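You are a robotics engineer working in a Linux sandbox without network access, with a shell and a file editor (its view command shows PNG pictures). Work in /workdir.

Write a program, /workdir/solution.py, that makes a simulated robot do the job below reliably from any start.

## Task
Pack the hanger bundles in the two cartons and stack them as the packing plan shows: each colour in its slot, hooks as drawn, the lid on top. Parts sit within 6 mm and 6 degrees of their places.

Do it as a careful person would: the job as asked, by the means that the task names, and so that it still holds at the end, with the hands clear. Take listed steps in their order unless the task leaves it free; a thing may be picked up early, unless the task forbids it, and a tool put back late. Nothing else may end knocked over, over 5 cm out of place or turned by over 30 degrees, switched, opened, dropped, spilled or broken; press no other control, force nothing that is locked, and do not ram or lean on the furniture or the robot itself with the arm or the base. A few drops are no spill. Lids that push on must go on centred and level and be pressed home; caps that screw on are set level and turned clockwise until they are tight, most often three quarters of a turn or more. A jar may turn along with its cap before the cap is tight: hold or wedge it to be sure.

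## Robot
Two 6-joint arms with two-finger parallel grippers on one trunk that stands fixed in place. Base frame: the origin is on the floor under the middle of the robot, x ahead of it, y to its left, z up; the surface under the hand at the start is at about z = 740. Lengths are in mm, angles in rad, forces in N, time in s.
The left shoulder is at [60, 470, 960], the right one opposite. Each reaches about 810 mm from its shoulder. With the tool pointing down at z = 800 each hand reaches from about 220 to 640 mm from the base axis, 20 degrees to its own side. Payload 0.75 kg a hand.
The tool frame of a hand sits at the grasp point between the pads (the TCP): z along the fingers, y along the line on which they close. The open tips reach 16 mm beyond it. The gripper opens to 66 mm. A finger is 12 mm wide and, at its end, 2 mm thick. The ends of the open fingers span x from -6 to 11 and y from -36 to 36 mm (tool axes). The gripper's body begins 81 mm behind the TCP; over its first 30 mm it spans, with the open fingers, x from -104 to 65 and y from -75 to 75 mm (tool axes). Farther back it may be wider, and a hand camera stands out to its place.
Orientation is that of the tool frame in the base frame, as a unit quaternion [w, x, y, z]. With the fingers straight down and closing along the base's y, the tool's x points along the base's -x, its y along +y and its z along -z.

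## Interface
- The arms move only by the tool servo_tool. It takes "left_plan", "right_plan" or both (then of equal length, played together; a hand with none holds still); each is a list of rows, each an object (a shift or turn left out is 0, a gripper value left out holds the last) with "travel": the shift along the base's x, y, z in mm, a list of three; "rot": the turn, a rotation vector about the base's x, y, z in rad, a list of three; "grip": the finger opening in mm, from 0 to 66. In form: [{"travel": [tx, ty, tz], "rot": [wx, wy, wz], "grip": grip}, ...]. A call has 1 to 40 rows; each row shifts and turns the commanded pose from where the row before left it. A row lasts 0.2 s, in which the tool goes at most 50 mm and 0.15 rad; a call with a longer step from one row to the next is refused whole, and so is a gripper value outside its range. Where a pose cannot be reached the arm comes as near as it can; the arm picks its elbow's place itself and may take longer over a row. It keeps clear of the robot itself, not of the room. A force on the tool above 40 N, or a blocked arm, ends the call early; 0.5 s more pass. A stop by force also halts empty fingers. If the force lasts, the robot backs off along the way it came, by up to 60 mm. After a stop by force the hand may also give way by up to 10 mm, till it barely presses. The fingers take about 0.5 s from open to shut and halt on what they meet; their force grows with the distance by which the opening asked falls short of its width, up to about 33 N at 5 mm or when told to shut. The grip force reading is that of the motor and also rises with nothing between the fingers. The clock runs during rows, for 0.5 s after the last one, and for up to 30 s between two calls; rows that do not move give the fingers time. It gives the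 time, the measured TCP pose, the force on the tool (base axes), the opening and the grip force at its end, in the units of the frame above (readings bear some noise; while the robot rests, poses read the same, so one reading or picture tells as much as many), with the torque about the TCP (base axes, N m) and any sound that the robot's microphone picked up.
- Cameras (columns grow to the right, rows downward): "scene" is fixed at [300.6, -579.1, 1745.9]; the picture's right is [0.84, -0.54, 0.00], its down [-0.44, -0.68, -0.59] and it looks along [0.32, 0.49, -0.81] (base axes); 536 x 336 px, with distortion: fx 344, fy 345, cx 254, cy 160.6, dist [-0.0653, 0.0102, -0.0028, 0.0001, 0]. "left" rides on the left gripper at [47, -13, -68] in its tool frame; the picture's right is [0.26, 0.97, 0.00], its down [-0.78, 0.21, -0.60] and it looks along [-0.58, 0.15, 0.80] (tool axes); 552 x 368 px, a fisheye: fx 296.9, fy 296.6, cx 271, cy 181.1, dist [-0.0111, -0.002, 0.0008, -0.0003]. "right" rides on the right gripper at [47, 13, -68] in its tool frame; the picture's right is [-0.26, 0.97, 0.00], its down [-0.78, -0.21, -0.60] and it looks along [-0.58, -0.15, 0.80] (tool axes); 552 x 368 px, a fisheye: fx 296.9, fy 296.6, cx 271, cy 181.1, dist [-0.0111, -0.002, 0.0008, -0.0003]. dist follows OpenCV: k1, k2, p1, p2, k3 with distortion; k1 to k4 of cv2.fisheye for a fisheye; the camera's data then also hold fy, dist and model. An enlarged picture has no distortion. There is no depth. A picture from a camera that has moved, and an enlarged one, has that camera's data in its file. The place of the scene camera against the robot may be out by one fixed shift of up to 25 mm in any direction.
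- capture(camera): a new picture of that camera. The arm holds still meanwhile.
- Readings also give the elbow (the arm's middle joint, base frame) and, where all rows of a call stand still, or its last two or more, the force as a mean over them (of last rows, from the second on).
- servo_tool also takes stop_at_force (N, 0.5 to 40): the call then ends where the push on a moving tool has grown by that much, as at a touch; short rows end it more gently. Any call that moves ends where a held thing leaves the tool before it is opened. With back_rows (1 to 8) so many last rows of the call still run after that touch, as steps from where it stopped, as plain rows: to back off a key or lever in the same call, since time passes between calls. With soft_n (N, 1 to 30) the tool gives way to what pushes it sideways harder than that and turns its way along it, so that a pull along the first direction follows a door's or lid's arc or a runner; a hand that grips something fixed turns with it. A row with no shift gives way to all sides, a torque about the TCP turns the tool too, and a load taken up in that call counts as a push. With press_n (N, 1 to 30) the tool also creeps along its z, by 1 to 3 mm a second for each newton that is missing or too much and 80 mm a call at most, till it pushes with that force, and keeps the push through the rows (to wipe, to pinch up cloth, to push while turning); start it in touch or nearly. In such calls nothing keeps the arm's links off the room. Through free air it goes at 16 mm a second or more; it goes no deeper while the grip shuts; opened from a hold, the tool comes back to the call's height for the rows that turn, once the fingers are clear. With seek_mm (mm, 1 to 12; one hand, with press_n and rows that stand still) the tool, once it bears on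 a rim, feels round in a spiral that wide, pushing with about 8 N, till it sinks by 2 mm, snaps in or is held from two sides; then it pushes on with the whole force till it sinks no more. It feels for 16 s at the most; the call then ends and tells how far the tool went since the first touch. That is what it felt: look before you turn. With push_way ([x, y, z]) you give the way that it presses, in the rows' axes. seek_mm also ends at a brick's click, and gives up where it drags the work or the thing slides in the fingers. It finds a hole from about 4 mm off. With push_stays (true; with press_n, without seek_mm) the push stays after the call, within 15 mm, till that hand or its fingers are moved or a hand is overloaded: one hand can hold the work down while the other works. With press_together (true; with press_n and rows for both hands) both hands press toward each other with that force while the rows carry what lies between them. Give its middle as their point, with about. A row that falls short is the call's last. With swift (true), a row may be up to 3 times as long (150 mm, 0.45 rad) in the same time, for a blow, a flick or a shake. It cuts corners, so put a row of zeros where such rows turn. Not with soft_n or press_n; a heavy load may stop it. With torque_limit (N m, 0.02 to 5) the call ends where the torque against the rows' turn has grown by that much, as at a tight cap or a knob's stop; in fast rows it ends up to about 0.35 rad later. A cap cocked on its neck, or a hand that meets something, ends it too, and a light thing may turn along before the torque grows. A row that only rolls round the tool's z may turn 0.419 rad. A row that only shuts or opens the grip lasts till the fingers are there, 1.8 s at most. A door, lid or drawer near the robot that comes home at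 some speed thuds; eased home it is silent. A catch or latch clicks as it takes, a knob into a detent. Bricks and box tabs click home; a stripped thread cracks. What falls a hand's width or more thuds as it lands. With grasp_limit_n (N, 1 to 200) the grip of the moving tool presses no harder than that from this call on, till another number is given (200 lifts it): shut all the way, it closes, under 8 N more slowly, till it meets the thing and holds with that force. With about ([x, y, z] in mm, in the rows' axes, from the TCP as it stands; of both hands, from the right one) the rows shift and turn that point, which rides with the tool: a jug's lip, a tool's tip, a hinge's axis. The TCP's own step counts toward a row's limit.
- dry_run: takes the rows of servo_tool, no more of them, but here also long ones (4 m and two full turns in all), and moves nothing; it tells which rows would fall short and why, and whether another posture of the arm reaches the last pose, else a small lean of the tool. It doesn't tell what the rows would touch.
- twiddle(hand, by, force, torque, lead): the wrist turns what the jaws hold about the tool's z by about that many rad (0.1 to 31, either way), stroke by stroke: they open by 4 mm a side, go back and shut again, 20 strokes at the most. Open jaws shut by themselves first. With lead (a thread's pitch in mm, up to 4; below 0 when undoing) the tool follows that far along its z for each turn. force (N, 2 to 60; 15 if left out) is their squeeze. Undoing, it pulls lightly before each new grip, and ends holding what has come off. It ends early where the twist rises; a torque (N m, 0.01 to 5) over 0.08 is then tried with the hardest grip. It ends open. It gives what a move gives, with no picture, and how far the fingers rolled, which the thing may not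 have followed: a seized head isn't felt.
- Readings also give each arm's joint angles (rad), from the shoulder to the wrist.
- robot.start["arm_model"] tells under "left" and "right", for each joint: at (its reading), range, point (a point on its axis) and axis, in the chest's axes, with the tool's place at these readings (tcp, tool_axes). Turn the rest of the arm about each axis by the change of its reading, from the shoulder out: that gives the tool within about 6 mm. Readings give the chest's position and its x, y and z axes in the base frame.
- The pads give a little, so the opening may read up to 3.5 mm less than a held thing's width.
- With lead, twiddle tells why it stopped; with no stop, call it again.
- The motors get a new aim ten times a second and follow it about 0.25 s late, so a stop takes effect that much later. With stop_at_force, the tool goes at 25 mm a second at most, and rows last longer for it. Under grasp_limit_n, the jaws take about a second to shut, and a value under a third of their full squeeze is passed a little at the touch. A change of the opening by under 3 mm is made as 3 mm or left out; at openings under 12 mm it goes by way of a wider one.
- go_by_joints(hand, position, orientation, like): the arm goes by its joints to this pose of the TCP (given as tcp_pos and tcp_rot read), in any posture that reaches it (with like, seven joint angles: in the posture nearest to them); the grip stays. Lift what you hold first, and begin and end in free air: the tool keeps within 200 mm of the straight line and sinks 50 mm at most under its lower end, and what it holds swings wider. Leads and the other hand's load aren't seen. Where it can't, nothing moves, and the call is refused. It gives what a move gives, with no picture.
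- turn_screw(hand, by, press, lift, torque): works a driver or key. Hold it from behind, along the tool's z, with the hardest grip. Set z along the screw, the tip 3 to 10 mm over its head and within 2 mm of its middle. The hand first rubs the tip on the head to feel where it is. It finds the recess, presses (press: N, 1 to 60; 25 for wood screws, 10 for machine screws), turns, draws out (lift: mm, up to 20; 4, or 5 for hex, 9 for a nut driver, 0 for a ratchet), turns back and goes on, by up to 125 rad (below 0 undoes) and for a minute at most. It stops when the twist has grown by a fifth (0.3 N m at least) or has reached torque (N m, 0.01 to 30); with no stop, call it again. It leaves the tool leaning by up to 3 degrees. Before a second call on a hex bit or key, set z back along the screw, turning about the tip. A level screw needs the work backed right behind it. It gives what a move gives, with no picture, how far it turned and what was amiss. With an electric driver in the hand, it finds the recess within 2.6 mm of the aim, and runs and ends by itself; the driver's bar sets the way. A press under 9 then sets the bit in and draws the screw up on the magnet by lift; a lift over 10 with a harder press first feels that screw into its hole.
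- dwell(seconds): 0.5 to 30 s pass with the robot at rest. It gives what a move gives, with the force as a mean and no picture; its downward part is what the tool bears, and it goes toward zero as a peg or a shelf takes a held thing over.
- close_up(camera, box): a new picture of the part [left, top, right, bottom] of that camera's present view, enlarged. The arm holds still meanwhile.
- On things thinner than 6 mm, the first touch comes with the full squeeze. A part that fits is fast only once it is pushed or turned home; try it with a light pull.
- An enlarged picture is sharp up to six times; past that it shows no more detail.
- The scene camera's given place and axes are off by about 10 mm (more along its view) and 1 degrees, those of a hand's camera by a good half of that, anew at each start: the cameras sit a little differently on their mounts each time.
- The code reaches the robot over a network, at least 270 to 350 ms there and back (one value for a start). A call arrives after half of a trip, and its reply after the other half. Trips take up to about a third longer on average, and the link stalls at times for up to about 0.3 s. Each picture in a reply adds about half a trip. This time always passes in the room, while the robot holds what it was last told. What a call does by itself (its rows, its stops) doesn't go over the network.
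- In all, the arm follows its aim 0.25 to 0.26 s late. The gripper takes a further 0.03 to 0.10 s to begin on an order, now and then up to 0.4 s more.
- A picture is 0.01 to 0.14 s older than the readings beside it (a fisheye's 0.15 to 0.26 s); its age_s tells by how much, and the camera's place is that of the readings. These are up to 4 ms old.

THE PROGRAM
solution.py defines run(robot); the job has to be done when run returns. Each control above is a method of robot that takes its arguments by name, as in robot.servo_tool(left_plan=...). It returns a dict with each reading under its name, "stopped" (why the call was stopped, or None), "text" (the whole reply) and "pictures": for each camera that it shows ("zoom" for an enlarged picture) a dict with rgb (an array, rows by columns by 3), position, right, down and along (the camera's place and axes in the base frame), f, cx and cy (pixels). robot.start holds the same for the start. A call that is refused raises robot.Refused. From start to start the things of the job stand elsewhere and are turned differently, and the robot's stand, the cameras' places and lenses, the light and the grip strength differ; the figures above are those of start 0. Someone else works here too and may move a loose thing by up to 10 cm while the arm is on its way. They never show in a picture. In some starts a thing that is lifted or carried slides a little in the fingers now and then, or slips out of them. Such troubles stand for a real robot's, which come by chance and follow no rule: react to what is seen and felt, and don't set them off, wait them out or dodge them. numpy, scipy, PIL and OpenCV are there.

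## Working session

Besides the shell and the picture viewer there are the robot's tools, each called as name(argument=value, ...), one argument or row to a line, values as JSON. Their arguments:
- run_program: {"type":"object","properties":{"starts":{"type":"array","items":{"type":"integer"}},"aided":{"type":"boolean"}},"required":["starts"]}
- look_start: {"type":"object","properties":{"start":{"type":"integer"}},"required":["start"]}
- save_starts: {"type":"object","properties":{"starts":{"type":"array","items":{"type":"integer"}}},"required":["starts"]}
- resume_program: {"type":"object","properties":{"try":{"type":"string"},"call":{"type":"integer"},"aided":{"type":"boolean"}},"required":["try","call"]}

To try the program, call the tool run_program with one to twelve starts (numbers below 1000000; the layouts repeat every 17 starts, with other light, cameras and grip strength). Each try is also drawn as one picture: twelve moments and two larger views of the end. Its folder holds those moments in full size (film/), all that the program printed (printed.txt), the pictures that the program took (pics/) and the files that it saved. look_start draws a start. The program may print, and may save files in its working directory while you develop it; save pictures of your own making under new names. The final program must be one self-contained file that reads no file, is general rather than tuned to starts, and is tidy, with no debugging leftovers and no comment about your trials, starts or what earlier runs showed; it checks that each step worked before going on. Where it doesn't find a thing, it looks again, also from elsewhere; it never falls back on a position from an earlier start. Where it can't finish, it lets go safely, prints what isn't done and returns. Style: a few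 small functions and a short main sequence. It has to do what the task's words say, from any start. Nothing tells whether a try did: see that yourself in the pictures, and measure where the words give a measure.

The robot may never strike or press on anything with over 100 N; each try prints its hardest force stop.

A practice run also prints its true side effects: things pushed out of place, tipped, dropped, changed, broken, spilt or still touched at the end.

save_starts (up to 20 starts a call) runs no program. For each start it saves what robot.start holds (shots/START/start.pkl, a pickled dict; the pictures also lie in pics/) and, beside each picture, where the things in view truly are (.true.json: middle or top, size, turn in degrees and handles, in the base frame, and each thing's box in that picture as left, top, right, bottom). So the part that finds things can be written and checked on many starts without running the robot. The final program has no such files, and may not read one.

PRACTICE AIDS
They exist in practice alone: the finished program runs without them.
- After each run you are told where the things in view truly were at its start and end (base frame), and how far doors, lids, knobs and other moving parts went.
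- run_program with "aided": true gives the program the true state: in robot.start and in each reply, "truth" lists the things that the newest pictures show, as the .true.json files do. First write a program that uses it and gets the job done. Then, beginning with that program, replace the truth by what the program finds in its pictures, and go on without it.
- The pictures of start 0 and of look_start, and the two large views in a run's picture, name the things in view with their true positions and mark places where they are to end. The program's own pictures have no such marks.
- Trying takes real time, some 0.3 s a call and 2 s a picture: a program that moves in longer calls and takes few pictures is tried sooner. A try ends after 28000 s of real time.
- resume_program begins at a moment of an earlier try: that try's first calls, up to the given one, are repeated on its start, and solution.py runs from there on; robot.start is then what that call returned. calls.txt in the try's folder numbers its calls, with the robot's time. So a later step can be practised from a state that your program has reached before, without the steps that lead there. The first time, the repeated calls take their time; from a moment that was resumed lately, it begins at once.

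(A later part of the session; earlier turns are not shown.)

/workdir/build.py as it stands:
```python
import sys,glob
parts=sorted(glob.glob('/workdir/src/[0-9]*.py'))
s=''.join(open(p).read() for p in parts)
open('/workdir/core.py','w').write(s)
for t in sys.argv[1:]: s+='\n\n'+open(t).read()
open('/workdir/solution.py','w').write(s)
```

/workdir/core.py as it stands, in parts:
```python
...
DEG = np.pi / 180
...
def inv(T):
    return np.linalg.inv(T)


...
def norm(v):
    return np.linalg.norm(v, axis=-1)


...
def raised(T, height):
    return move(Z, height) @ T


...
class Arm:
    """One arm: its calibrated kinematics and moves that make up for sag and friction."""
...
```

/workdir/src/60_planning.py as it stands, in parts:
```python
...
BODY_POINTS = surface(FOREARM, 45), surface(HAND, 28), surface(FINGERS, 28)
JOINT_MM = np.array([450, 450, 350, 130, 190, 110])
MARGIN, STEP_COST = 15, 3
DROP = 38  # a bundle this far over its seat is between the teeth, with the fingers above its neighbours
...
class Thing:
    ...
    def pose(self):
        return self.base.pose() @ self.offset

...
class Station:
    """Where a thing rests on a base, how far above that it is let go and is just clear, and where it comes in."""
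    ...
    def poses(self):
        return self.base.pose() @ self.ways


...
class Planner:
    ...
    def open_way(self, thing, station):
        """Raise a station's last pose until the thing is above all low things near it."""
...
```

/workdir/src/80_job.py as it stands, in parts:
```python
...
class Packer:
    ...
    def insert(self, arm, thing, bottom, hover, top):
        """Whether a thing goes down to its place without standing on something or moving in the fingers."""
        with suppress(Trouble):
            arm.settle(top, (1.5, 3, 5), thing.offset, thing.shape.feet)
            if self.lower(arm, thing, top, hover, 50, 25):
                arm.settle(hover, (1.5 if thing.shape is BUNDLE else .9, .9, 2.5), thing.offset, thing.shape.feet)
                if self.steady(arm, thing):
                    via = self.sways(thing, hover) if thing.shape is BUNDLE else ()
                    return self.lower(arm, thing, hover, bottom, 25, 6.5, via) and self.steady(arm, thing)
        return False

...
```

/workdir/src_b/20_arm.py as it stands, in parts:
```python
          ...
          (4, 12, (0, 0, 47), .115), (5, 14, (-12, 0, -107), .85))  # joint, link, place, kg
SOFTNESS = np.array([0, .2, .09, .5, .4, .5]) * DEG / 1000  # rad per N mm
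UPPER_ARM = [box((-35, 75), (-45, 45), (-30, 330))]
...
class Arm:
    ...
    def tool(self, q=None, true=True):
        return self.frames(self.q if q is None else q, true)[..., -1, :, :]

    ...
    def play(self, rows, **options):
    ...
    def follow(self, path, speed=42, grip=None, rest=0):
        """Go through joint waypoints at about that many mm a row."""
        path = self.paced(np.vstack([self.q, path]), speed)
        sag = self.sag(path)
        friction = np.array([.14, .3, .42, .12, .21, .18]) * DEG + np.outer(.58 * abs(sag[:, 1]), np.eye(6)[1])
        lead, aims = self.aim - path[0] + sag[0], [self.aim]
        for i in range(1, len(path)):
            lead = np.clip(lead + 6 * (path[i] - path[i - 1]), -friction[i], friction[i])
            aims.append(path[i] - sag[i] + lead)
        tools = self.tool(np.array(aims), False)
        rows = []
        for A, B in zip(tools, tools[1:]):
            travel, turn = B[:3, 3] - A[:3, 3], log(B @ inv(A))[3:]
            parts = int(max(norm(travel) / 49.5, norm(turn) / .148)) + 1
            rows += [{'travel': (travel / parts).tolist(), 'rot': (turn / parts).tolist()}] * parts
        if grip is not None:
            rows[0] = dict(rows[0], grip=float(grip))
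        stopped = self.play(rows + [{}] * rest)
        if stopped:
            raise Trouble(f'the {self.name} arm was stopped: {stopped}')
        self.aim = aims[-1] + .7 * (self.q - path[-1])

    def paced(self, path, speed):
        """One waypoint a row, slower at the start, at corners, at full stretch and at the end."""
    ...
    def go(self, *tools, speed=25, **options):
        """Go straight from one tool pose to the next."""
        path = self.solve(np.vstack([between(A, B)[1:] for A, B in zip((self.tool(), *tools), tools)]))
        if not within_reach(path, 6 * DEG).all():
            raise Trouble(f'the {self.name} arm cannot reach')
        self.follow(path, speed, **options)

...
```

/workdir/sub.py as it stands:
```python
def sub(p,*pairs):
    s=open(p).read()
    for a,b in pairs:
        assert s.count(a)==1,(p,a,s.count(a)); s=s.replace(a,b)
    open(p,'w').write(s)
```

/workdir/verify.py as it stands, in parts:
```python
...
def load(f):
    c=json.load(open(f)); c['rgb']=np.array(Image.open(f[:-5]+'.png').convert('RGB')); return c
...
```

resume_program(
  try="032_start142",
  call=167,
  aided=true,
)

```text
start 142: the program ran to its end; ended at 358 s after 5 calls; force stops 0; side effects: order bundle is still touched; picture: runs/039_start142/film.png
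truly, at the start (base frame, mm): yellow banded carton middle [537.0, 116.0, 816.0], turned -14.0 degrees; green banded carton middle [755.0, -236.0, 816.0], turned -59.0 degrees; carton lid middle [705.0, 433.0, 765.0], turned -91.0 degrees; gold hanger bundle middle [409.0, -195.0, 808.0], turned -96.0 degrees; gold hanger bundle middle [427.0, 415.0, 808.0], turned -97.0 degrees; white hanger bundle middle [495.0, -205.0, 808.0], turned -96.0 degrees; white hanger bundle middle [514.0, 404.0, 808.0], turned 83.0 degrees; pink hanger bundle middle [370.0, 422.0, 808.0], turned -97.0 degrees; blue hanger bundle middle [351.0, -189.0, 808.0], turned -96.0 degrees; blue hanger bundle middle [466.0, -202.0, 808.0], turned -96.0 degrees; white hanger bundle middle [456.0, 411.0, 808.0], turned -97.0 degrees; pink hanger bundle middle [524.0, -208.0, 808.0], turned -96.0 degrees; pink hanger bundle middle [543.0, 400.0, 808.0], turned -97.0 degrees; gold hanger bundle middle [399.0, 418.0, 808.0], turned 83.0 degrees; gold hanger bundle middle [438.0, -198.0, 808.0], turned 84.0 degrees; blue hanger bundle middle [485.0, 408.0, 808.0], turned -97.0 degrees
truly, at the end (base frame, mm): yellow banded carton middle [412.0, 107.0, 816.0], turned -98.0 degrees; green banded carton middle [755.0, -236.0, 816.0], turned -59.0 degrees; carton lid middle [705.0, 433.0, 765.0], turned -91.0 degrees; gold hanger bundle middle [409.0, -195.0, 808.0], turned -96.0 degrees; gold hanger bundle middle [427.0, 415.0, 808.0], turned -97.0 degrees; white hanger bundle middle [495.0, -205.0, 808.0], turned -96.0 degrees; white hanger bundle middle [514.0, 404.0, 808.0], turned 83.0 degrees; pink hanger bundle middle [370.0, 422.0, 808.0], turned -97.0 degrees; blue hanger bundle middle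 [417.0, 109.0, 977.0], turned -98.0 degrees; blue hanger bundle middle [484.0, 100.0, 817.0], turned -98.0 degrees; white hanger bundle middle [456.0, 411.0, 808.0], turned -97.0 degrees; pink hanger bundle middle [524.0, -208.0, 808.0], turned -96.0 degrees; pink hanger bundle middle [543.0, 400.0, 808.0], turned -97.0 degrees; gold hanger bundle middle [399.0, 418.0, 808.0], turned 83.0 degrees; gold hanger bundle middle [438.0, -198.0, 808.0], turned 84.0 degrees; blue hanger bundle middle [485.0, 408.0, 808.0], turned -97.0 degrees
353.7 [450.5, 99.6, 947.1] [7.8, 9.0, -5.1] [0.12, -0.09, -0.11] [0.864, 0.829, 0.0, 0.862, 0.546, 0.773, -0.852] None [([412.0, 107.0, 816.0], 0), ([455.0, 104.0, 891.0], 0), ([484.0, 100.0, 817.0], 0)]
354.7 [443.9, 101.2, 966.4] [14.0, 14.3, -3.7] [0.12, -0.07, -0.11] [0.874, 0.794, 0.0, 0.867, 0.529, 0.784, -0.826] None [([412.0, 107.0, 816.0], 0), ([449.0, 105.0, 910.0], 1), ([484.0, 100.0, 817.0], 0)]
355.7 [437.5, 101.5, 981.7] [12.6, 14.2, -2.5] [0.12, -0.06, -0.08] [0.885, 0.768, 0.0, 0.867, 0.508, 0.801, -0.794] None [([412.0, 107.0, 816.0], 0), ([443.0, 106.0, 925.0], 1), ([484.0, 100.0, 817.0], 0)]
356.9 [424.8, 105.3, 1006.3] [1.6, 1.2, -7.5] [0.11, -0.07, -0.07] [0.908, 0.737, 0.0, 0.841, 0.466, 0.843, -0.728] None [([412.0, 107.0, 816.0], 0), ([430.0, 109.0, 950.0], 1), ([484.0, 100.0, 817.0], 0)]
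358.3 [410.7, 105.8, 1033.9] [2.1, 2.9, -6.8] [0.17, -0.04, -0.02] [0.929, 0.696, 0.0, 0.82, 0.422, 0.888, -0.667] None [([412.0, 107.0, 816.0], 0), ([417.0, 109.0, 977.0], 1), ([484.0, 100.0, 817.0], 0)]
```

```bash
cd /workdir; cp final_c.py solution.py; for d in runs/02[7-9]* runs/03[0-2]*; do if [ -s $d/printed.txt ]; then echo "$d: $(cut -c1-90 $d/printed.txt | tr '\n' '|')"; fi; done
```

```text
runs/027_start102: the upper carton is not seen where it should be: trying again|
runs/027_start103: the gold bundle has slid in the fingers: trying again|
runs/027_start104: the lower carton is not seen where it should be: trying again|
runs/027_start105: the lid is not seen where it should be: trying again|
runs/027_start106: the white bundle has slid in the fingers: trying again|the lid is not seen where it should be: trying again|
runs/027_start107: the gold bundle has slid in the fingers: trying again|
runs/027_start108: the blue bundle has slid in the fingers: trying again|the white bundle has slid in the fingers: trying again|the white bundle has slid in the fingers: trying again|the white bundle has slid in the fingers: trying again|
runs/027_start109: the pink bundle does not go in: trying again|
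runs/027_start110: the lower carton is not seen where it should be: trying again|
runs/028_start111: the white bundle has slid in the fingers: trying again|the white bundle has slid in the fingers: trying again|
runs/028_start112: the pink bundle has slid in the fingers: trying again|the gold bundle has slid in the fingers: trying again|the white bundle has slid in the fingers: trying again|
runs/028_start113: the blue bundle has slid in the fingers: trying again|
runs/028_start114: the gold bundle has slid in the fingers: trying again|
runs/028_start117: the pink bundle does not go in: trying again|the left arm was stopped: stopped in row 10 (left hand): the held thing left the tool; the|the lid is not seen where it should be: trying again|the lid is not seen where it should be: trying again|the lid is not in the hand: trying again|the lid is not seen where it should be: trying again|the lid is not in the hand: trying again|no way to move the lid: trying again|no way to move the lid: trying again|no way to move the lid: trying again|no way to move the lid: trying again|Not done: putting the lid on (the lid is not in its place)|
runs/028_start119: the left arm was stopped: stopped in row 5 (left hand): the held thing left the tool; the |
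runs/028_start120: the pink bundle has slid in the fingers: trying again|
runs/029_start32: done|
runs/029_start36: done|
runs/029_start40: done|
runs/030_start32: done|
runs/030_start36: done|
runs/031_start117: the gold bundle has slid in the fingers: trying again|
runs/032_start127: the gold bundle has slid in the fingers: trying again|the gold bundle has slid in the fingers: trying again|the gold bundle has slid in the fingers: trying again|
runs/032_start128: the lower carton is not seen where it should be: trying again|the white bundle has slid in the fingers: trying again|
runs/032_start129: the lower carton is not seen where it should be: trying again|
runs/032_start140: the white bundle does not go in: trying again|the pink bundle has slid in the fingers: trying again|
runs/032_start142: the blue bundle has slid in the fingers: trying again|the right arm was stopped: stopped in row 7 (right hand): the force on the tool passed its|Not done: packing the lower carton, stacking the cartons, packing the upper carton, puttin|
```

```bash
cd /workdir; export OMP_NUM_THREADS=1; (python3 verify.py 032_start127,307,-4,91 032_start128,400,-14,-89 032_start129,339,115,-98 032_start130,350,46,90 032_start131,321,62,-91 032_start132,379,6,-90 > o1.txt 2>&1 &  python3 verify.py 032_start134,308,-3,91 032_start139,313,5,90 032_start140,407,50,-91 032_start141,323,-80,-90 032_start143,629,-234,-169 > o2.txt 2>&1; wait); cat o1.txt o2.txt
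```

```text
runs/032_start127 0 377_right.json [0.9 0.8 0.8 1.  1.  1.  0.9]
runs/032_start127 0 369_right.json [1.  1.  0.6 0.8 1.  0.8 0.9]
runs/032_start127 1 714_left.json [1.  1.  1.  1.  0.8 0.6 1. ]
runs/032_start127 1 706_left.json [1.  1.  0.7 0.6 0.8 1.  1. ]
runs/032_start128 0 507_right.json [1. 1. 1. 1. 1. 1. 1.]
runs/032_start128 0 540_right.json [1.  0.9 0.8 1.  1.  0.8 1. ]
runs/032_start128 1 845_right.json [1.  0.6 0.7 0.9 1.  0.8 0.7]
runs/032_start128 1 827_left.json [1.  0.8 1.  0.2 1.  0.7 1. ]
runs/032_start129 0 295_right.json [1.  0.9 1.  1.  1.  1.  1. ]
runs/032_start129 0 280_right.json [1.  1.  1.  1.  0.8 1.  1. ]
runs/032_start129 1 535_left.json [1.  0.9 0.9 0.9 1.  1.  1. ]
runs/032_start129 1 527_left.json [1.  0.8 0.8 0.8 0.5 0.4 1. ]
runs/032_start130 0 320_right.json [1.  1.  0.9 1.  1.  0.9 1. ]
runs/032_start130 0 321_right.json [1.  1.  0.9 1.  1.  1.  1. ]
runs/032_start130 1 623_left.json [1.  1.  0.7 0.7 1.  0.9 1. ]
runs/032_start130 1 619_left.json [1.  0.6 0.5 0.8 1.  1.  1. ]
runs/032_start131 0 282_right.json [1. 1. 1. 1. 1. 1. 1.]
runs/032_start131 0 283_right.json [1. 1. 1. 1. 1. 1. 1.]
runs/032_start131 1 506_left.json [1. 1. 1. 1. 1. 1. 1.]
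runs/032_start131 1 500_left.json [1.  0.8 1.  0.5 0.6 0.5 1. ]
runs/032_start132 0 255_right.json [1. 1. 1. 1. 1. 1. 1.]
runs/032_start132 0 227_right.json [1. 1. 1. 1. 1. 1. 1.]
runs/032_start132 1 570_left.json [0.9 1.  0.8 0.8 1.  0.9 1. ]
runs/032_start132 1 565_left.json [0.8 1.  0.7 0.8 1.  1.  1. ]
runs/032_start134 0 284_right.json [1.  0.7 0.8 1.  1.  1.  0.9]
runs/032_start134 0 278_left.json [0.3 0.8 0.6 1.  1.  1.  1. ]
runs/032_start134 1 536_right.json [1.  1.  0.7 0.9 0.7 0.8 0.7]
runs/032_start134 1 518_left.json [1.  1.  0.7 0.8 0.8 0.8 1. ]
runs/032_start139 0 328_right.json [0.9 0.9 1.  1.  1.  0.9 1. ]
runs/032_start139 0 320_right.json [1.  1.  0.6 1.  1.  0.9 1. ]
runs/032_start139 1 536_left.json [1.  0.9 0.8 1.  0.9 1.  1. ]
runs/032_start139 1 530_left.json [1.  0.8 1.  0.7 1.  1.  1. ]
runs/032_start140 0 280_right.json [1. 1. 1. 1. 1. 1. 1.]
runs/032_start140 0 294_right.json [0.9 1.  1.  1.  0.9 1.  1. ]
runs/032_start140 1 674_left.json [0.9 0.7 0.9 1.  1.  1.  1. ]
runs/032_start140 1 668_left.json [0.5 0.8 0.7 0.5 1.  0.8 1. ]
runs/032_start141 0 283_right.json [1.  1.  0.9 1.  1.  1.  1. ]
runs/032_start141 0 322_right.json [1.  1.  1.  1.  1.  0.8 1. ]
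runs/032_start141 1 609_left.json [1.  1.  1.  0.5 1.  0.8 1. ]
runs/032_start141 1 624_right.json [0.9 0.8 0.5 0.6 0.8 0.9 0.7]
runs/032_start143 0 323_right.json [0.9 0.8 1.  0.8 1.  0.8 0.8]
runs/032_start143 0 288_right.json [0.8 1.  1.  0.8 1.  0.8 0.7]
runs/032_start143 1 693_left.json [0.1 0.7 0.7 0.6 0.7 1.  1. ]
runs/032_start143 1 690_left.json [0.  0.9 0.8 0.8 0.7 1.  1. ]
```

```bash
cd /workdir
python3 - <<'E'
import cv2,numpy as np
for name,ids in(('a',[127,128,129,130]),('b',[131,132,134,139]),('c',[140,141,143])):
    cv2.imwrite(f'v/verall_{name}.png',np.vstack([cv2.imread(f'v/ver_{i}.png') for i in ids]))
E
cat runs/028_start119/printed.txt
```

```text
the left arm was stopped: stopped in row 5 (left hand): the held thing left the tool; the commanded pose is now the measured one: trying again
Table axis aligned 1300x800, front edge x=200/250/300. Card foot 420 wide (A3?), >=20 behind lid, overlaps y-range of cartons in 7/13 -> detect it as a Shape.
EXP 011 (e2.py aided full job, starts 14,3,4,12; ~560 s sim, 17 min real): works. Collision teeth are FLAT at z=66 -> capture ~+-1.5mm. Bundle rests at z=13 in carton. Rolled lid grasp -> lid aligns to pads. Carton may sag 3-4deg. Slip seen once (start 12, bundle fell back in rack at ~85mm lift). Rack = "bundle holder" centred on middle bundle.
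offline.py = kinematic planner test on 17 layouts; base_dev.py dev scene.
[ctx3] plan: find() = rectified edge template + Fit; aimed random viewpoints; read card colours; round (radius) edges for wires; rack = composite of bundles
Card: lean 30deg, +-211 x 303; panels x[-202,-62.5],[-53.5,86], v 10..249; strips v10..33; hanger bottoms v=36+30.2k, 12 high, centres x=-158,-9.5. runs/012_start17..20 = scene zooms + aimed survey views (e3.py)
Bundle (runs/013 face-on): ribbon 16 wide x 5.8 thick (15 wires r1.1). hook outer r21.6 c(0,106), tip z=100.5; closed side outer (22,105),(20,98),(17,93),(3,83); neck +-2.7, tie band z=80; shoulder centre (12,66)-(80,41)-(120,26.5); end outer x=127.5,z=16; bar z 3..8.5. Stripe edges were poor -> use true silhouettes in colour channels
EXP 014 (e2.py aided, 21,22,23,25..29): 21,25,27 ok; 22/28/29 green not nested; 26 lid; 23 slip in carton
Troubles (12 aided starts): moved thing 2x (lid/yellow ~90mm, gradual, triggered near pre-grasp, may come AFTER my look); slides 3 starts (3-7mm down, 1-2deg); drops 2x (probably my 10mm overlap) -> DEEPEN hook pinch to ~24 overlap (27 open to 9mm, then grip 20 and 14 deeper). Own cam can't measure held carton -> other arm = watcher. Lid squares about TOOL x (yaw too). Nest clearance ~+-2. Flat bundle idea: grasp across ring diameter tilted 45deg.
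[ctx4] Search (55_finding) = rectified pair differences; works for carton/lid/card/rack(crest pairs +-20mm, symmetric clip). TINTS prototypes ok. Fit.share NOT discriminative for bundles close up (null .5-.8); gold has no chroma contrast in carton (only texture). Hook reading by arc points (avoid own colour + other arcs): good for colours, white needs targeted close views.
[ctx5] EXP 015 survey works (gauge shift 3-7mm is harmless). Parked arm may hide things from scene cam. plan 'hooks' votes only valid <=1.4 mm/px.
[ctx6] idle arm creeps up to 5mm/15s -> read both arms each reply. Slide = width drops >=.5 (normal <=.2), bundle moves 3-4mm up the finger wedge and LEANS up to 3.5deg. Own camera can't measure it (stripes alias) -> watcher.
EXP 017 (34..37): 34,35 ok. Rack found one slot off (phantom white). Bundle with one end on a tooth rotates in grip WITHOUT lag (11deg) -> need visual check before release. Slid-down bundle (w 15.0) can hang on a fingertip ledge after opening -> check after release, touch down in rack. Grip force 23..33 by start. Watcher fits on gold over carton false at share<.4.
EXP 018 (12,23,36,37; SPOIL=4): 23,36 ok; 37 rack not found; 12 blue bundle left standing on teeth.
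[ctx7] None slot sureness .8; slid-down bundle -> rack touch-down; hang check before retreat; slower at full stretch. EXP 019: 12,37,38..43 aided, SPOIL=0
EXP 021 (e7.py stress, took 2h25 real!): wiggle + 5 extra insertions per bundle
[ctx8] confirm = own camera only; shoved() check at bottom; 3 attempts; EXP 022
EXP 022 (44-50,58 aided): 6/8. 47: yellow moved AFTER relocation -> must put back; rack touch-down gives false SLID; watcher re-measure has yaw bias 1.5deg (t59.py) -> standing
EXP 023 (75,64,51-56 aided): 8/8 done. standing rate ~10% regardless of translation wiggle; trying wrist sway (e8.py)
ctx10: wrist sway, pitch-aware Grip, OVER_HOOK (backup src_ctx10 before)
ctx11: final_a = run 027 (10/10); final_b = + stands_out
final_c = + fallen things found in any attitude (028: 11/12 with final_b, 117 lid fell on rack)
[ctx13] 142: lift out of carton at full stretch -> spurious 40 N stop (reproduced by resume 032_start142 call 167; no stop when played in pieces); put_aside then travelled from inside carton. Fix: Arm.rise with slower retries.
```

View /workdir/v/verall_a.png

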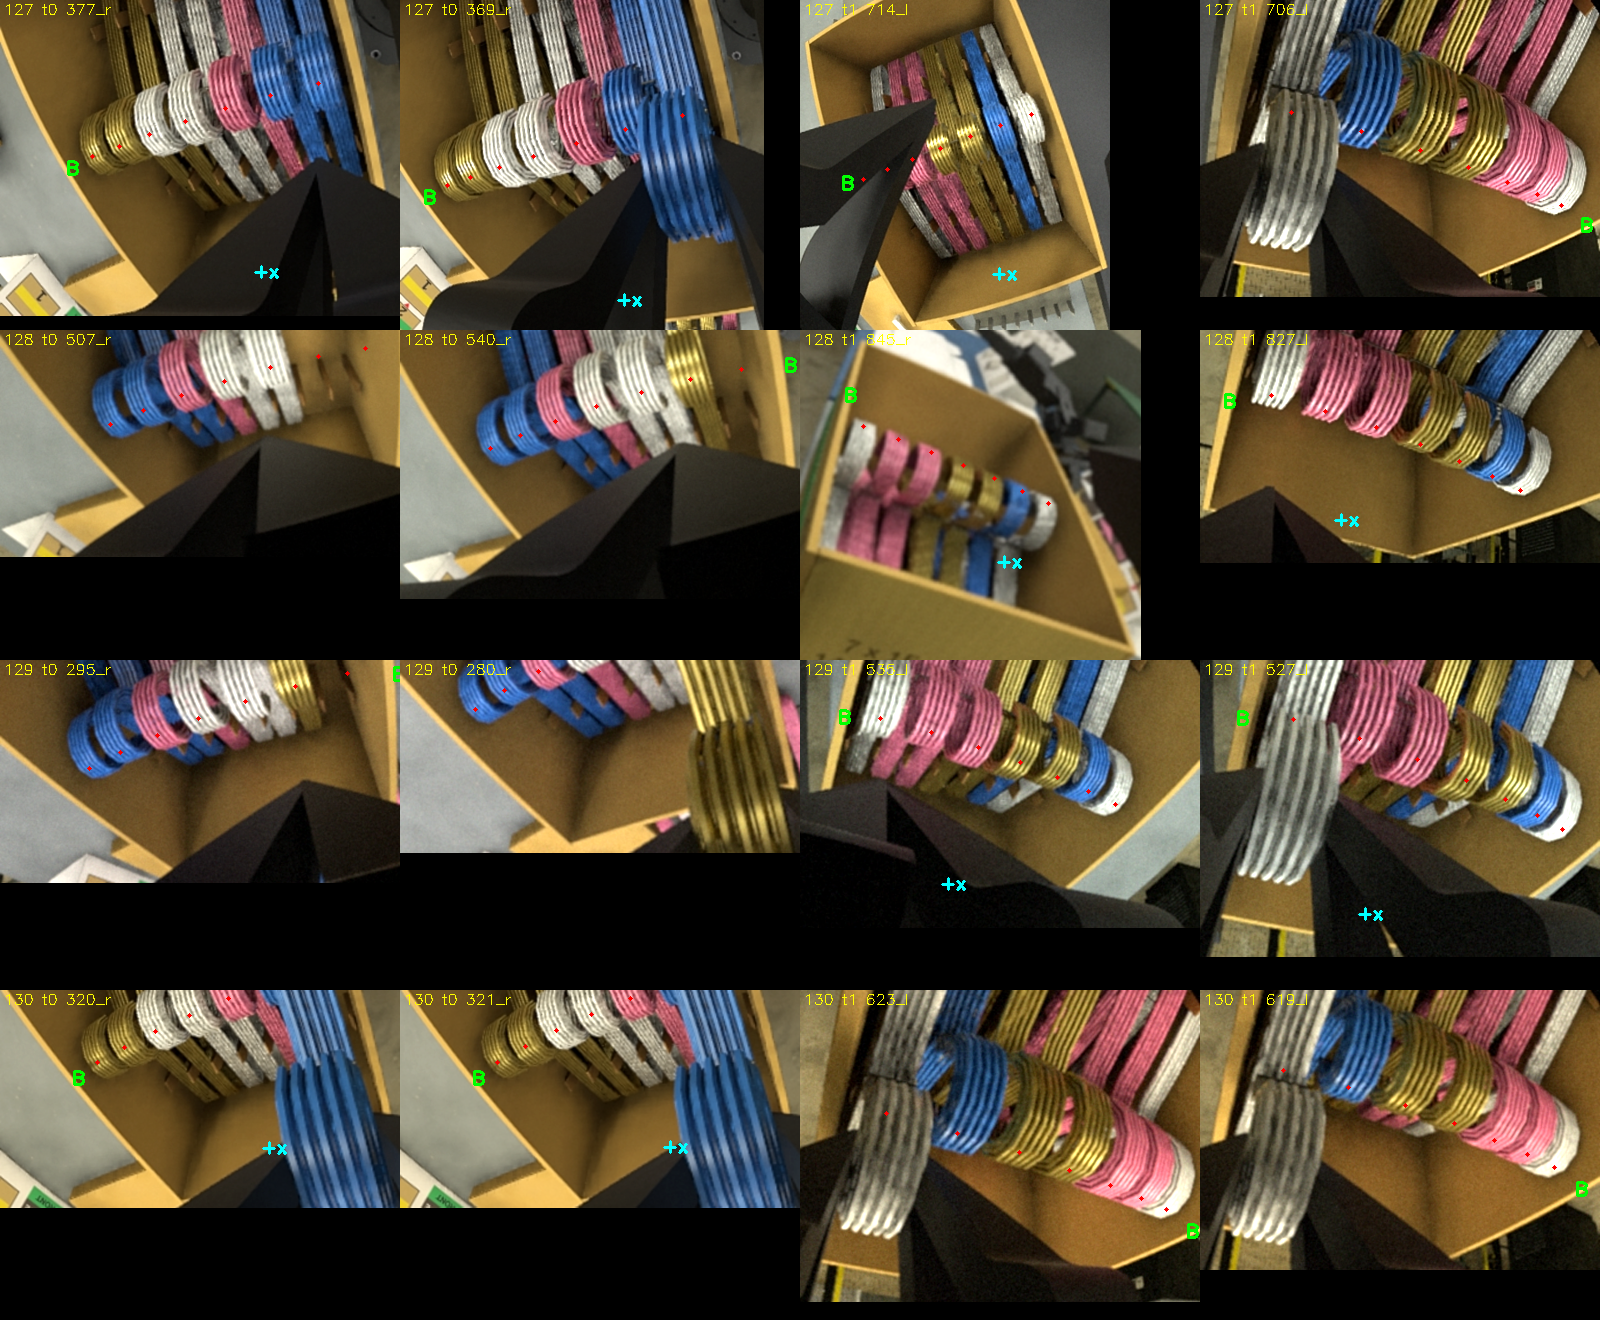

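```bash
cd /workdir; cp -r src src_c; cat > /tmp/ed.py <<'E'
from sub import sub
sub('src/20_arm.py',("""        stopped = self.play(rows + [{}] * rest)
        if stopped:
""","""        stopped = self.play(rows + [{}] * rest)
        if stopped and 'force' in stopped and speed > CAUTIOUS:  # at full stretch friction alone can read that high
            print(f'the {self.name} arm was stopped by force: going on slowly')
            return self.follow(path[norm((path - self.q) * JOINT_MM).argmin():], CAUTIOUS, grip, rest)
        if stopped:
"""),("""SOFTNESS =""","""JOINT_MM = np.array([450, 450, 350, 130, 190, 110])  # how far a rad of each joint moves the hand
CAUTIOUS = 8  # mm a row
SOFTNESS ="""))
sub('src/60_planning.py',("JOINT_MM = np.array([450, 450, 350, 130, 190, 110])\n",""))
sub('src/80_job.py',("""                with suppress(Trouble):
                    arm.go(scene.open_way(thing, Station(thing, hover=0)).poses()[2] @ inv(thing.offset))
                with suppress(Trouble):
""","""                clear = scene.open_way(thing, Station(thing, hover=0)).poses()[2]
                with suppress(Trouble):
                    arm.go(clear @ inv(thing.offset))
                if (clear - thing.pose())[2, 3] > 2 * MARGIN:
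                    return  # still down between other things, it would drag them along
                with suppress(Trouble):
"""))
E
PYTHONPATH=. python3 /tmp/ed.py; cat > e11.py <<'E'
def run(robot):
    class Tee:
        start=robot.start
        def servo_tool(s,**k):
            print([np.round(r.get('travel',0),1).tolist() for r in k['right_plan']]); r=robot.servo_tool(**k)
            print(r['clock'],r['right_tcp_pos'],r['right_force'],r['right_joint angles'],r['stopped'],[(t['centre'],t['tilt']) for t in r['truth'] if ('blue' in t['name'] or 'yellow' in t['name']) and t['centre'][1]<300]); return r
    a=Arm(Tee(),'right'); a.other=a
    sag=a.sag(a.q); fr=np.array([.14, .3, .42, .12, .21, .18]) * DEG+.58*abs(sag[1])*np.eye(6)[1]
    a.aim=a.aim+fr*np.array([-1,1,1,1,-1,-1])
    T=a.tool()
    with suppress(Trouble): a.go(raised(T,0),pose(-48.3,6.8,95)@T)
E
python3 build.py e11.py; diff -r src src_c; python3 - <<'E'
import glob,pickle,collections
c=collections.Counter()
for f in glob.glob('/workdir/runs/*/rec.pkl'):
    h=open(f,'rb')
    while True:
        try: n,name,kw,r=pickle.load(h)
        except Exception: break
        if r and r.get('stopped'):
            import re
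            c[re.sub(r'\d+','N',r['stopped'])[:170]]+=1
for k,v in c.most_common(): print(v,k)
E
```

```text
diff -r src/20_arm.py src_c/20_arm.py
13,14d12
< JOINT_MM = np.array([450, 450, 350, 130, 190, 110])  # how far a rad of each joint moves the hand
< CAUTIOUS = 8  # mm a row
124,126d121
<         if stopped and 'force' in stopped and speed > CAUTIOUS:  # at full stretch friction alone can read that high
<             print(f'the {self.name} arm was stopped by force: going on slowly')
<             return self.follow(path[norm((path - self.q) * JOINT_MM).argmin():], CAUTIOUS, grip, rest)
diff -r src/60_planning.py src_c/60_planning.py
9a10
> JOINT_MM = np.array([450, 450, 350, 130, 190, 110])
diff -r src/80_job.py src_c/80_job.py
168d167
<                 clear = scene.open_way(thing, Station(thing, hover=0)).poses()[2]
170,172c169
<                     arm.go(clear @ inv(thing.offset))
<                 if (clear - thing.pose())[2, 3] > 2 * MARGIN:
<                     return  # still down between other things, it would drag them along
---
>                     arm.go(scene.open_way(thing, Station(thing, hover=0)).poses()[2] @ inv(thing.offset))
6 stopped in row N (right hand): the force on the tool passed its limit at N N (the readings are from after the stop); the commanded pose is now the measured one
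4 stopped in row N (left hand): the held thing left the tool; the commanded pose is now the measured one
4 stopped in row N (left hand): the force on the tool changed by as much as was asked; the commanded pose now lies on the row's line, as far along as the tool got
3 stopped in row N (right hand): the held thing left the tool; the commanded pose is now the measured one
2 stopped in row N (right hand): the force on the tool changed by as much as was asked; the commanded pose now lies on the row's line, as far along as the tool got
1 stopped in row N (left hand): the force on the tool passed its limit at N N (the readings are from after the stop); the commanded pose is now the measured one
```

resume_program(
  try="032_start142",
  call=167,
  aided=true,
)

```text
start 142: the program ran to its end; ended at 355 s after 1 calls; force stops 0; side effects: order bundle is still touched; picture: runs/040_start142/film.png
truly, at the start (base frame, mm): yellow banded carton middle [537.0, 116.0, 816.0], turned -14.0 degrees; green banded carton middle [755.0, -236.0, 816.0], turned -59.0 degrees; carton lid middle [705.0, 433.0, 765.0], turned -91.0 degrees; gold hanger bundle middle [409.0, -195.0, 808.0], turned -96.0 degrees; gold hanger bundle middle [427.0, 415.0, 808.0], turned -97.0 degrees; white hanger bundle middle [495.0, -205.0, 808.0], turned -96.0 degrees; white hanger bundle middle [514.0, 404.0, 808.0], turned 83.0 degrees; pink hanger bundle middle [370.0, 422.0, 808.0], turned -97.0 degrees; blue hanger bundle middle [351.0, -189.0, 808.0], turned -96.0 degrees; blue hanger bundle middle [466.0, -202.0, 808.0], turned -96.0 degrees; white hanger bundle middle [456.0, 411.0, 808.0], turned -97.0 degrees; pink hanger bundle middle [524.0, -208.0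, 808.0], turned -96.0 degrees; pink hanger bundle middle [543.0, 400.0, 808.0], turned -97.0 degrees; gold hanger bundle middle [399.0, 418.0, 808.0], turned 83.0 degrees; gold hanger bundle middle [438.0, -198.0, 808.0], turned 84.0 degrees; blue hanger bundle middle [485.0, 408.0, 808.0], turned -97.0 degrees
truly, at the end (base frame, mm): yellow banded carton middle [412.0, 107.0, 816.0], turned -98.0 degrees; green banded carton middle [755.0, -236.0, 816.0], turned -59.0 degrees; carton lid middle [705.0, 433.0, 765.0], turned -91.0 degrees; gold hanger bundle middle [409.0, -195.0, 808.0], turned -96.0 degrees; gold hanger bundle middle [427.0, 415.0, 808.0], turned -97.0 degrees; white hanger bundle middle [495.0, -205.0, 808.0], turned -96.0 degrees; white hanger bundle middle [514.0, 404.0, 808.0], turned 83.0 degrees; pink hanger bundle middle [370.0, 422.0, 808.0], turned -97.0 degrees; blue hanger bundle middle [429.0, 104.0, 879.0], turned -98.0 degrees; blue hanger bundle middle [484.0, 100.0, 817.0], turned -98.0 degrees; white hanger bundle middle [456.0, 411.0, 808.0], turned -97.0 degrees; pink hanger bundle middle [524.0, -208.0, 808.0], turned -96.0 degrees; pink hanger bundle middle [543.0, 400.0, 808.0], turned -97.0 degrees; gold hanger bundle middle [399.0, 418.0, 808.0], turned 83.0 degrees; blue hanger bundle middle [485.0, 408.0, 808.0], turned -97.0 degrees; white hanger bundle middle [380.0, -192.0, 808.0], turned -96.0 degrees
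[[0.0, 0.0, 0.0], [-4.5, 1.4, 18.3], [-7.3, 0.1, 31.5], [-7.2, 0.3, 12.7], [-7.2, 0.3, 12.8], [-5.4, 1.7, 17.9], [-7.2, 0.3, 12.8], [-7.1, 0.2, 12.5], [-5.8, 0.2, 10.3], [-2.6, 0.0, 4.7]]
354.6 [426.9, 104.6, 935.5] [-4.5, -4.1, -2.5] [0.904, 0.836, 0.0, 0.852, 0.471, 0.833, -0.742] stopped in row 8 (right hand): the arm was blocked; the commanded pose is now the measured one [([412.0, 107.0, 816.0], 0), ([429.0, 104.0, 879.0], 5), ([484.0, 100.0, 817.0], 0)]
```

```bash
cd /workdir; cat > /tmp/ed.py <<'E'
from sub import sub
sub('src/20_arm.py',("""        if stopped and 'force' in stopped and speed > CAUTIOUS:  # at full stretch friction alone can read that high
            print(f'the {self.name} arm was stopped by force: going on slowly')
""","""        if stopped and 'left the tool' not in stopped and speed > CAUTIOUS:  # a stretched arm may stall on a brisk lift
            print(f'the {self.name} arm was stopped: going on slowly')
"""))
E
PYTHONPATH=. python3 /tmp/ed.py; cat > e11.py <<'E'
def run(robot):
    class Tee:
        start=robot.start
        def servo_tool(s,**k):
            r=robot.servo_tool(**k)
            print(len(k['right_plan']),r['clock'],r['right_tcp_pos'],r['right_force'],r['right_joint angles'],(r['stopped'] or '')[:70],[(t['centre'],t['tilt']) for t in r['truth'] if ('blue' in t['name'] or 'yellow' in t['name']) and t['centre'][1]<300]); return r
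    a=Arm(Tee(),'right'); a.other=a
    sag=a.sag(a.q); fr=np.array([.14, .3, .42, .12, .21, .18]) * DEG+.58*abs(sag[1])*np.eye(6)[1]
    a.aim=a.aim+fr*np.array([-1,1,1,1,-1,-1])
    T=a.tool()
    with suppress(Trouble):
        for i in range(5):
            print('lift',i)
            a.go(raised(a.tool(),0),pose(-48.3,6.8,95)@T)
            a.go(pose(-24,3.4,50)@T); a.go(raised(T,3))
E
python3 build.py e11.py
```

```text
(no output)
```

resume_program(
  try="032_start142",
  call=167,
  aided=true,
)

```text
start 142: the program ran to its end; ended at 401 s after 18 calls; force stops 2, the hardest at 40 N; side effects: order bundle is still touched; picture: runs/041_start142/film.png
truly, at the start (base frame, mm): yellow banded carton middle [537.0, 116.0, 816.0], turned -14.0 degrees; green banded carton middle [755.0, -236.0, 816.0], turned -59.0 degrees; carton lid middle [705.0, 433.0, 765.0], turned -91.0 degrees; gold hanger bundle middle [409.0, -195.0, 808.0], turned -96.0 degrees; gold hanger bundle middle [427.0, 415.0, 808.0], turned -97.0 degrees; white hanger bundle middle [495.0, -205.0, 808.0], turned -96.0 degrees; white hanger bundle middle [514.0, 404.0, 808.0], turned 83.0 degrees; pink hanger bundle middle [370.0, 422.0, 808.0], turned -97.0 degrees; blue hanger bundle middle [351.0, -189.0, 808.0], turned -96.0 degrees; blue hanger bundle middle [466.0, -202.0, 808.0], turned -96.0 degrees; white hanger bundle middle [456.0, 411.0, 808.0], turned -97.0 degrees; pink hanger bundle middle [524.0, -208.0, 808.0], turned -96.0 degrees; pink hanger bundle middle [543.0, 400.0, 808.0], turned -97.0 degrees; gold hanger bundle middle [399.0, 418.0, 808.0], turned 83.0 degrees; gold hanger bundle middle [438.0, -198.0, 808.0], turned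 84.0 degrees; blue hanger bundle middle [485.0, 408.0, 808.0], turned -97.0 degrees
truly, at the end (base frame, mm): yellow banded carton middle [413.0, 109.0, 816.0], turned -98.0 degrees; green banded carton middle [755.0, -236.0, 816.0], turned -59.0 degrees; carton lid middle [705.0, 433.0, 765.0], turned -91.0 degrees; gold hanger bundle middle [409.0, -195.0, 808.0], turned -96.0 degrees; gold hanger bundle middle [427.0, 415.0, 808.0], turned -97.0 degrees; white hanger bundle middle [495.0, -205.0, 808.0], turned -96.0 degrees; white hanger bundle middle [514.0, 404.0, 808.0], turned 83.0 degrees; pink hanger bundle middle [370.0, 422.0, 808.0], turned -97.0 degrees; blue hanger bundle middle [461.0, 101.0, 884.0], turned -100.0 degrees; blue hanger bundle middle [485.0, 101.0, 817.0], turned -98.0 degrees; white hanger bundle middle [456.0, 411.0, 808.0], turned -97.0 degrees; pink hanger bundle middle [524.0, -208.0, 808.0], turned -96.0 degrees; pink hanger bundle middle [543.0, 400.0, 808.0], turned -97.0 degrees; gold hanger bundle middle [399.0, 418.0, 808.0], turned 83.0 degrees; gold hanger bundle middle [438.0, -198.0, 808.0], turned 84.0 degrees; blue hanger bundle middle [485.0, 408.0, 808.0], turned -97.0 degrees
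 [408.6, 101.7, 1017.1] [1.0, 2.7, -6.9] [0.927, 0.684, 0.0, 0.89, 0.438, 0.855, -0.677]  [([412.0, 107.0, 816.0], 0), ([414.0, 106.0, 961.0], 2), ([485.0, 100.0, 817.0], 0)]
5 373.8 [433.2, 100.6, 982.6] [-4.3, -3.7, -0.8] [0.89, 0.757, 0.0, 0.874, 0.497, 0.812, -0.773]  [([412.0, 107.0, 816.0], 0), ([439.0, 106.0, 927.0], 2), ([485.0, 100.0, 817.0], 0)]
6 375.8 [455.7, 96.0, 935.7] [-10.7, -12.5, -2.0] [0.852, 0.841, 0.0, 0.88, 0.578, 0.757, -0.885]  [([412.0, 107.0, 816.0], 0), ([460.0, 101.0, 881.0], 2), ([485.0, 100.0, 817.0], 0)]
lift 2
10 378.6 [409.3, 104.7, 1026.5] [1.6, 2.4, -7.2] [0.927, 0.695, 0.0, 0.843, 0.442, 0.881, -0.677]  [([412.0, 107.0, 816.0], 0), ([414.0, 109.0, 971.0], 2), ([485.0, 100.0, 817.0], 0)]
5 380.4 [431.2, 99.2, 985.7] [0.5, 1.7, 1.3] [0.89, 0.74, 0.0, 0.901, 0.515, 0.798, -0.789]  [([412.0, 107.0, 816.0], 0), ([436.0, 105.0, 931.0], 3), ([485.0, 100.0, 817.0], 0)]
6 382.4 [455.1, 96.6, 936.4] [-11.4, -11.2, -2.7] [0.853, 0.84, 0.0, 0.881, 0.576, 0.752, -0.881]  [([412.0, 107.0, 816.0], 0), ([460.0, 102.0, 882.0], 2), ([485.0, 100.0, 817.0], 0)]
lift 3
10 384.4 [439.3, 97.1, 927.0] [-1.3, -1.4, -1.6] [0.878, 0.829, 0.0, 0.906, 0.529, 0.775, -0.824] stopped in row 6 (right hand): the force on the tool passed its limit  [([412.0, 107.0, 816.0], 0), ([444.0, 100.0, 872.0], 0), ([485.0, 100.0, 817.0], 0)]
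the right arm was stopped: going on slowly
25 390.2 [408.4, 103.0, 1016.2] [4.1, 4.2, -7.2] [0.929, 0.691, 0.0, 0.88, 0.435, 0.86, -0.672]  [([412.0, 107.0, 816.0], 0), ([415.0, 106.0, 961.0], 2), ([485.0, 100.0, 817.0], 0)]
5 392.0 [431.3, 98.0, 977.0] [-9.7, -11.6, -3.2] [0.888, 0.752, 0.0, 0.902, 0.51, 0.803, -0.784]  [([412.0, 107.0, 816.0], 0), ([437.0, 103.0, 922.0], 3), ([485.0, 100.0, 817.0], 0)]
5 393.9 [456.1, 96.9, 939.7] [-9.8, -11.1, -1.3] [0.852, 0.836, 0.0, 0.88, 0.583, 0.752, -0.892]  [([413.0, 109.0, 816.0], 0), ([462.0, 102.0, 885.0], 3), ([485.0, 101.0, 817.0], 0)]
lift 4
10 396.7 [409.6, 105.8, 1028.6] [1.2, 0.9, -8.2] [0.927, 0.696, 0.0, 0.836, 0.44, 0.881, -0.682]  [([413.0, 109.0, 816.0], 0), ([416.0, 110.0, 973.0], 3), ([485.0, 101.0, 817.0], 0)]
6 398.8 [431.6, 99.9, 984.8] [1.2, 1.5, 1.1] [0.89, 0.744, 0.0, 0.899, 0.511, 0.796, -0.791]  [([413.0, 109.0, 816.0], 0), ([438.0, 105.0, 930.0], 3), ([485.0, 101.0, 817.0], 0)]
6 400.8 [455.1, 96.4, 939.1] [-11.3, -11.6, -1.5] [0.855, 0.836, 0.0, 0.88, 0.569, 0.756, -0.874]  [([413.0, 109.0, 816.0], 0), ([461.0, 101.0, 884.0], 3), ([485.0, 101.0, 817.0], 0)]
```

```bash
cd /workdir; cat > e11.py <<'E'
def run(robot):
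    log_=[]
    class Tee:
        start=robot.start
        def servo_tool(s,**k):
            r=robot.servo_tool(**k); log_.append((k['right_plan'],r)); return r
    a=Arm(Tee(),'right'); a.other=a
    sag=a.sag(a.q); fr=np.array([.14, .3, .42, .12, .21, .18]) * DEG+.58*abs(sag[1])*np.eye(6)[1]
    a.aim=a.aim+fr*np.array([-1,1,1,1,-1,-1])
    T=a.tool(); top=pose(-48.3,6.8,95)@T; out=defaultdict(list); rows={}
    import builtins; say=builtins.print; builtins.print=lambda *x,**k:None
    for i in range(7):
        for name in 'ABCD':
            n=len(log_)
            with suppress(Trouble):
                if name=='A': a.go(a.tool(),top)
                if name=='B': a.go(top)
                if name=='C': a.go(top,speed=12)
                if name=='D': a.go(top,speed=42)
            out[name].append(('S' if log_[n][1]['stopped'] else '.')+('!' if len(log_)>n+1 and log_[n+1][1]['stopped'] else '')); rows[name]=[round(r['travel'][2]) for r in log_[n][0]]
            with suppress(Trouble): a.go(raised(T,8))
    for k in out: say(k,''.join(out[k]),rows[k])
E
python3 build.py e11.py
```

```text
(no output)
```

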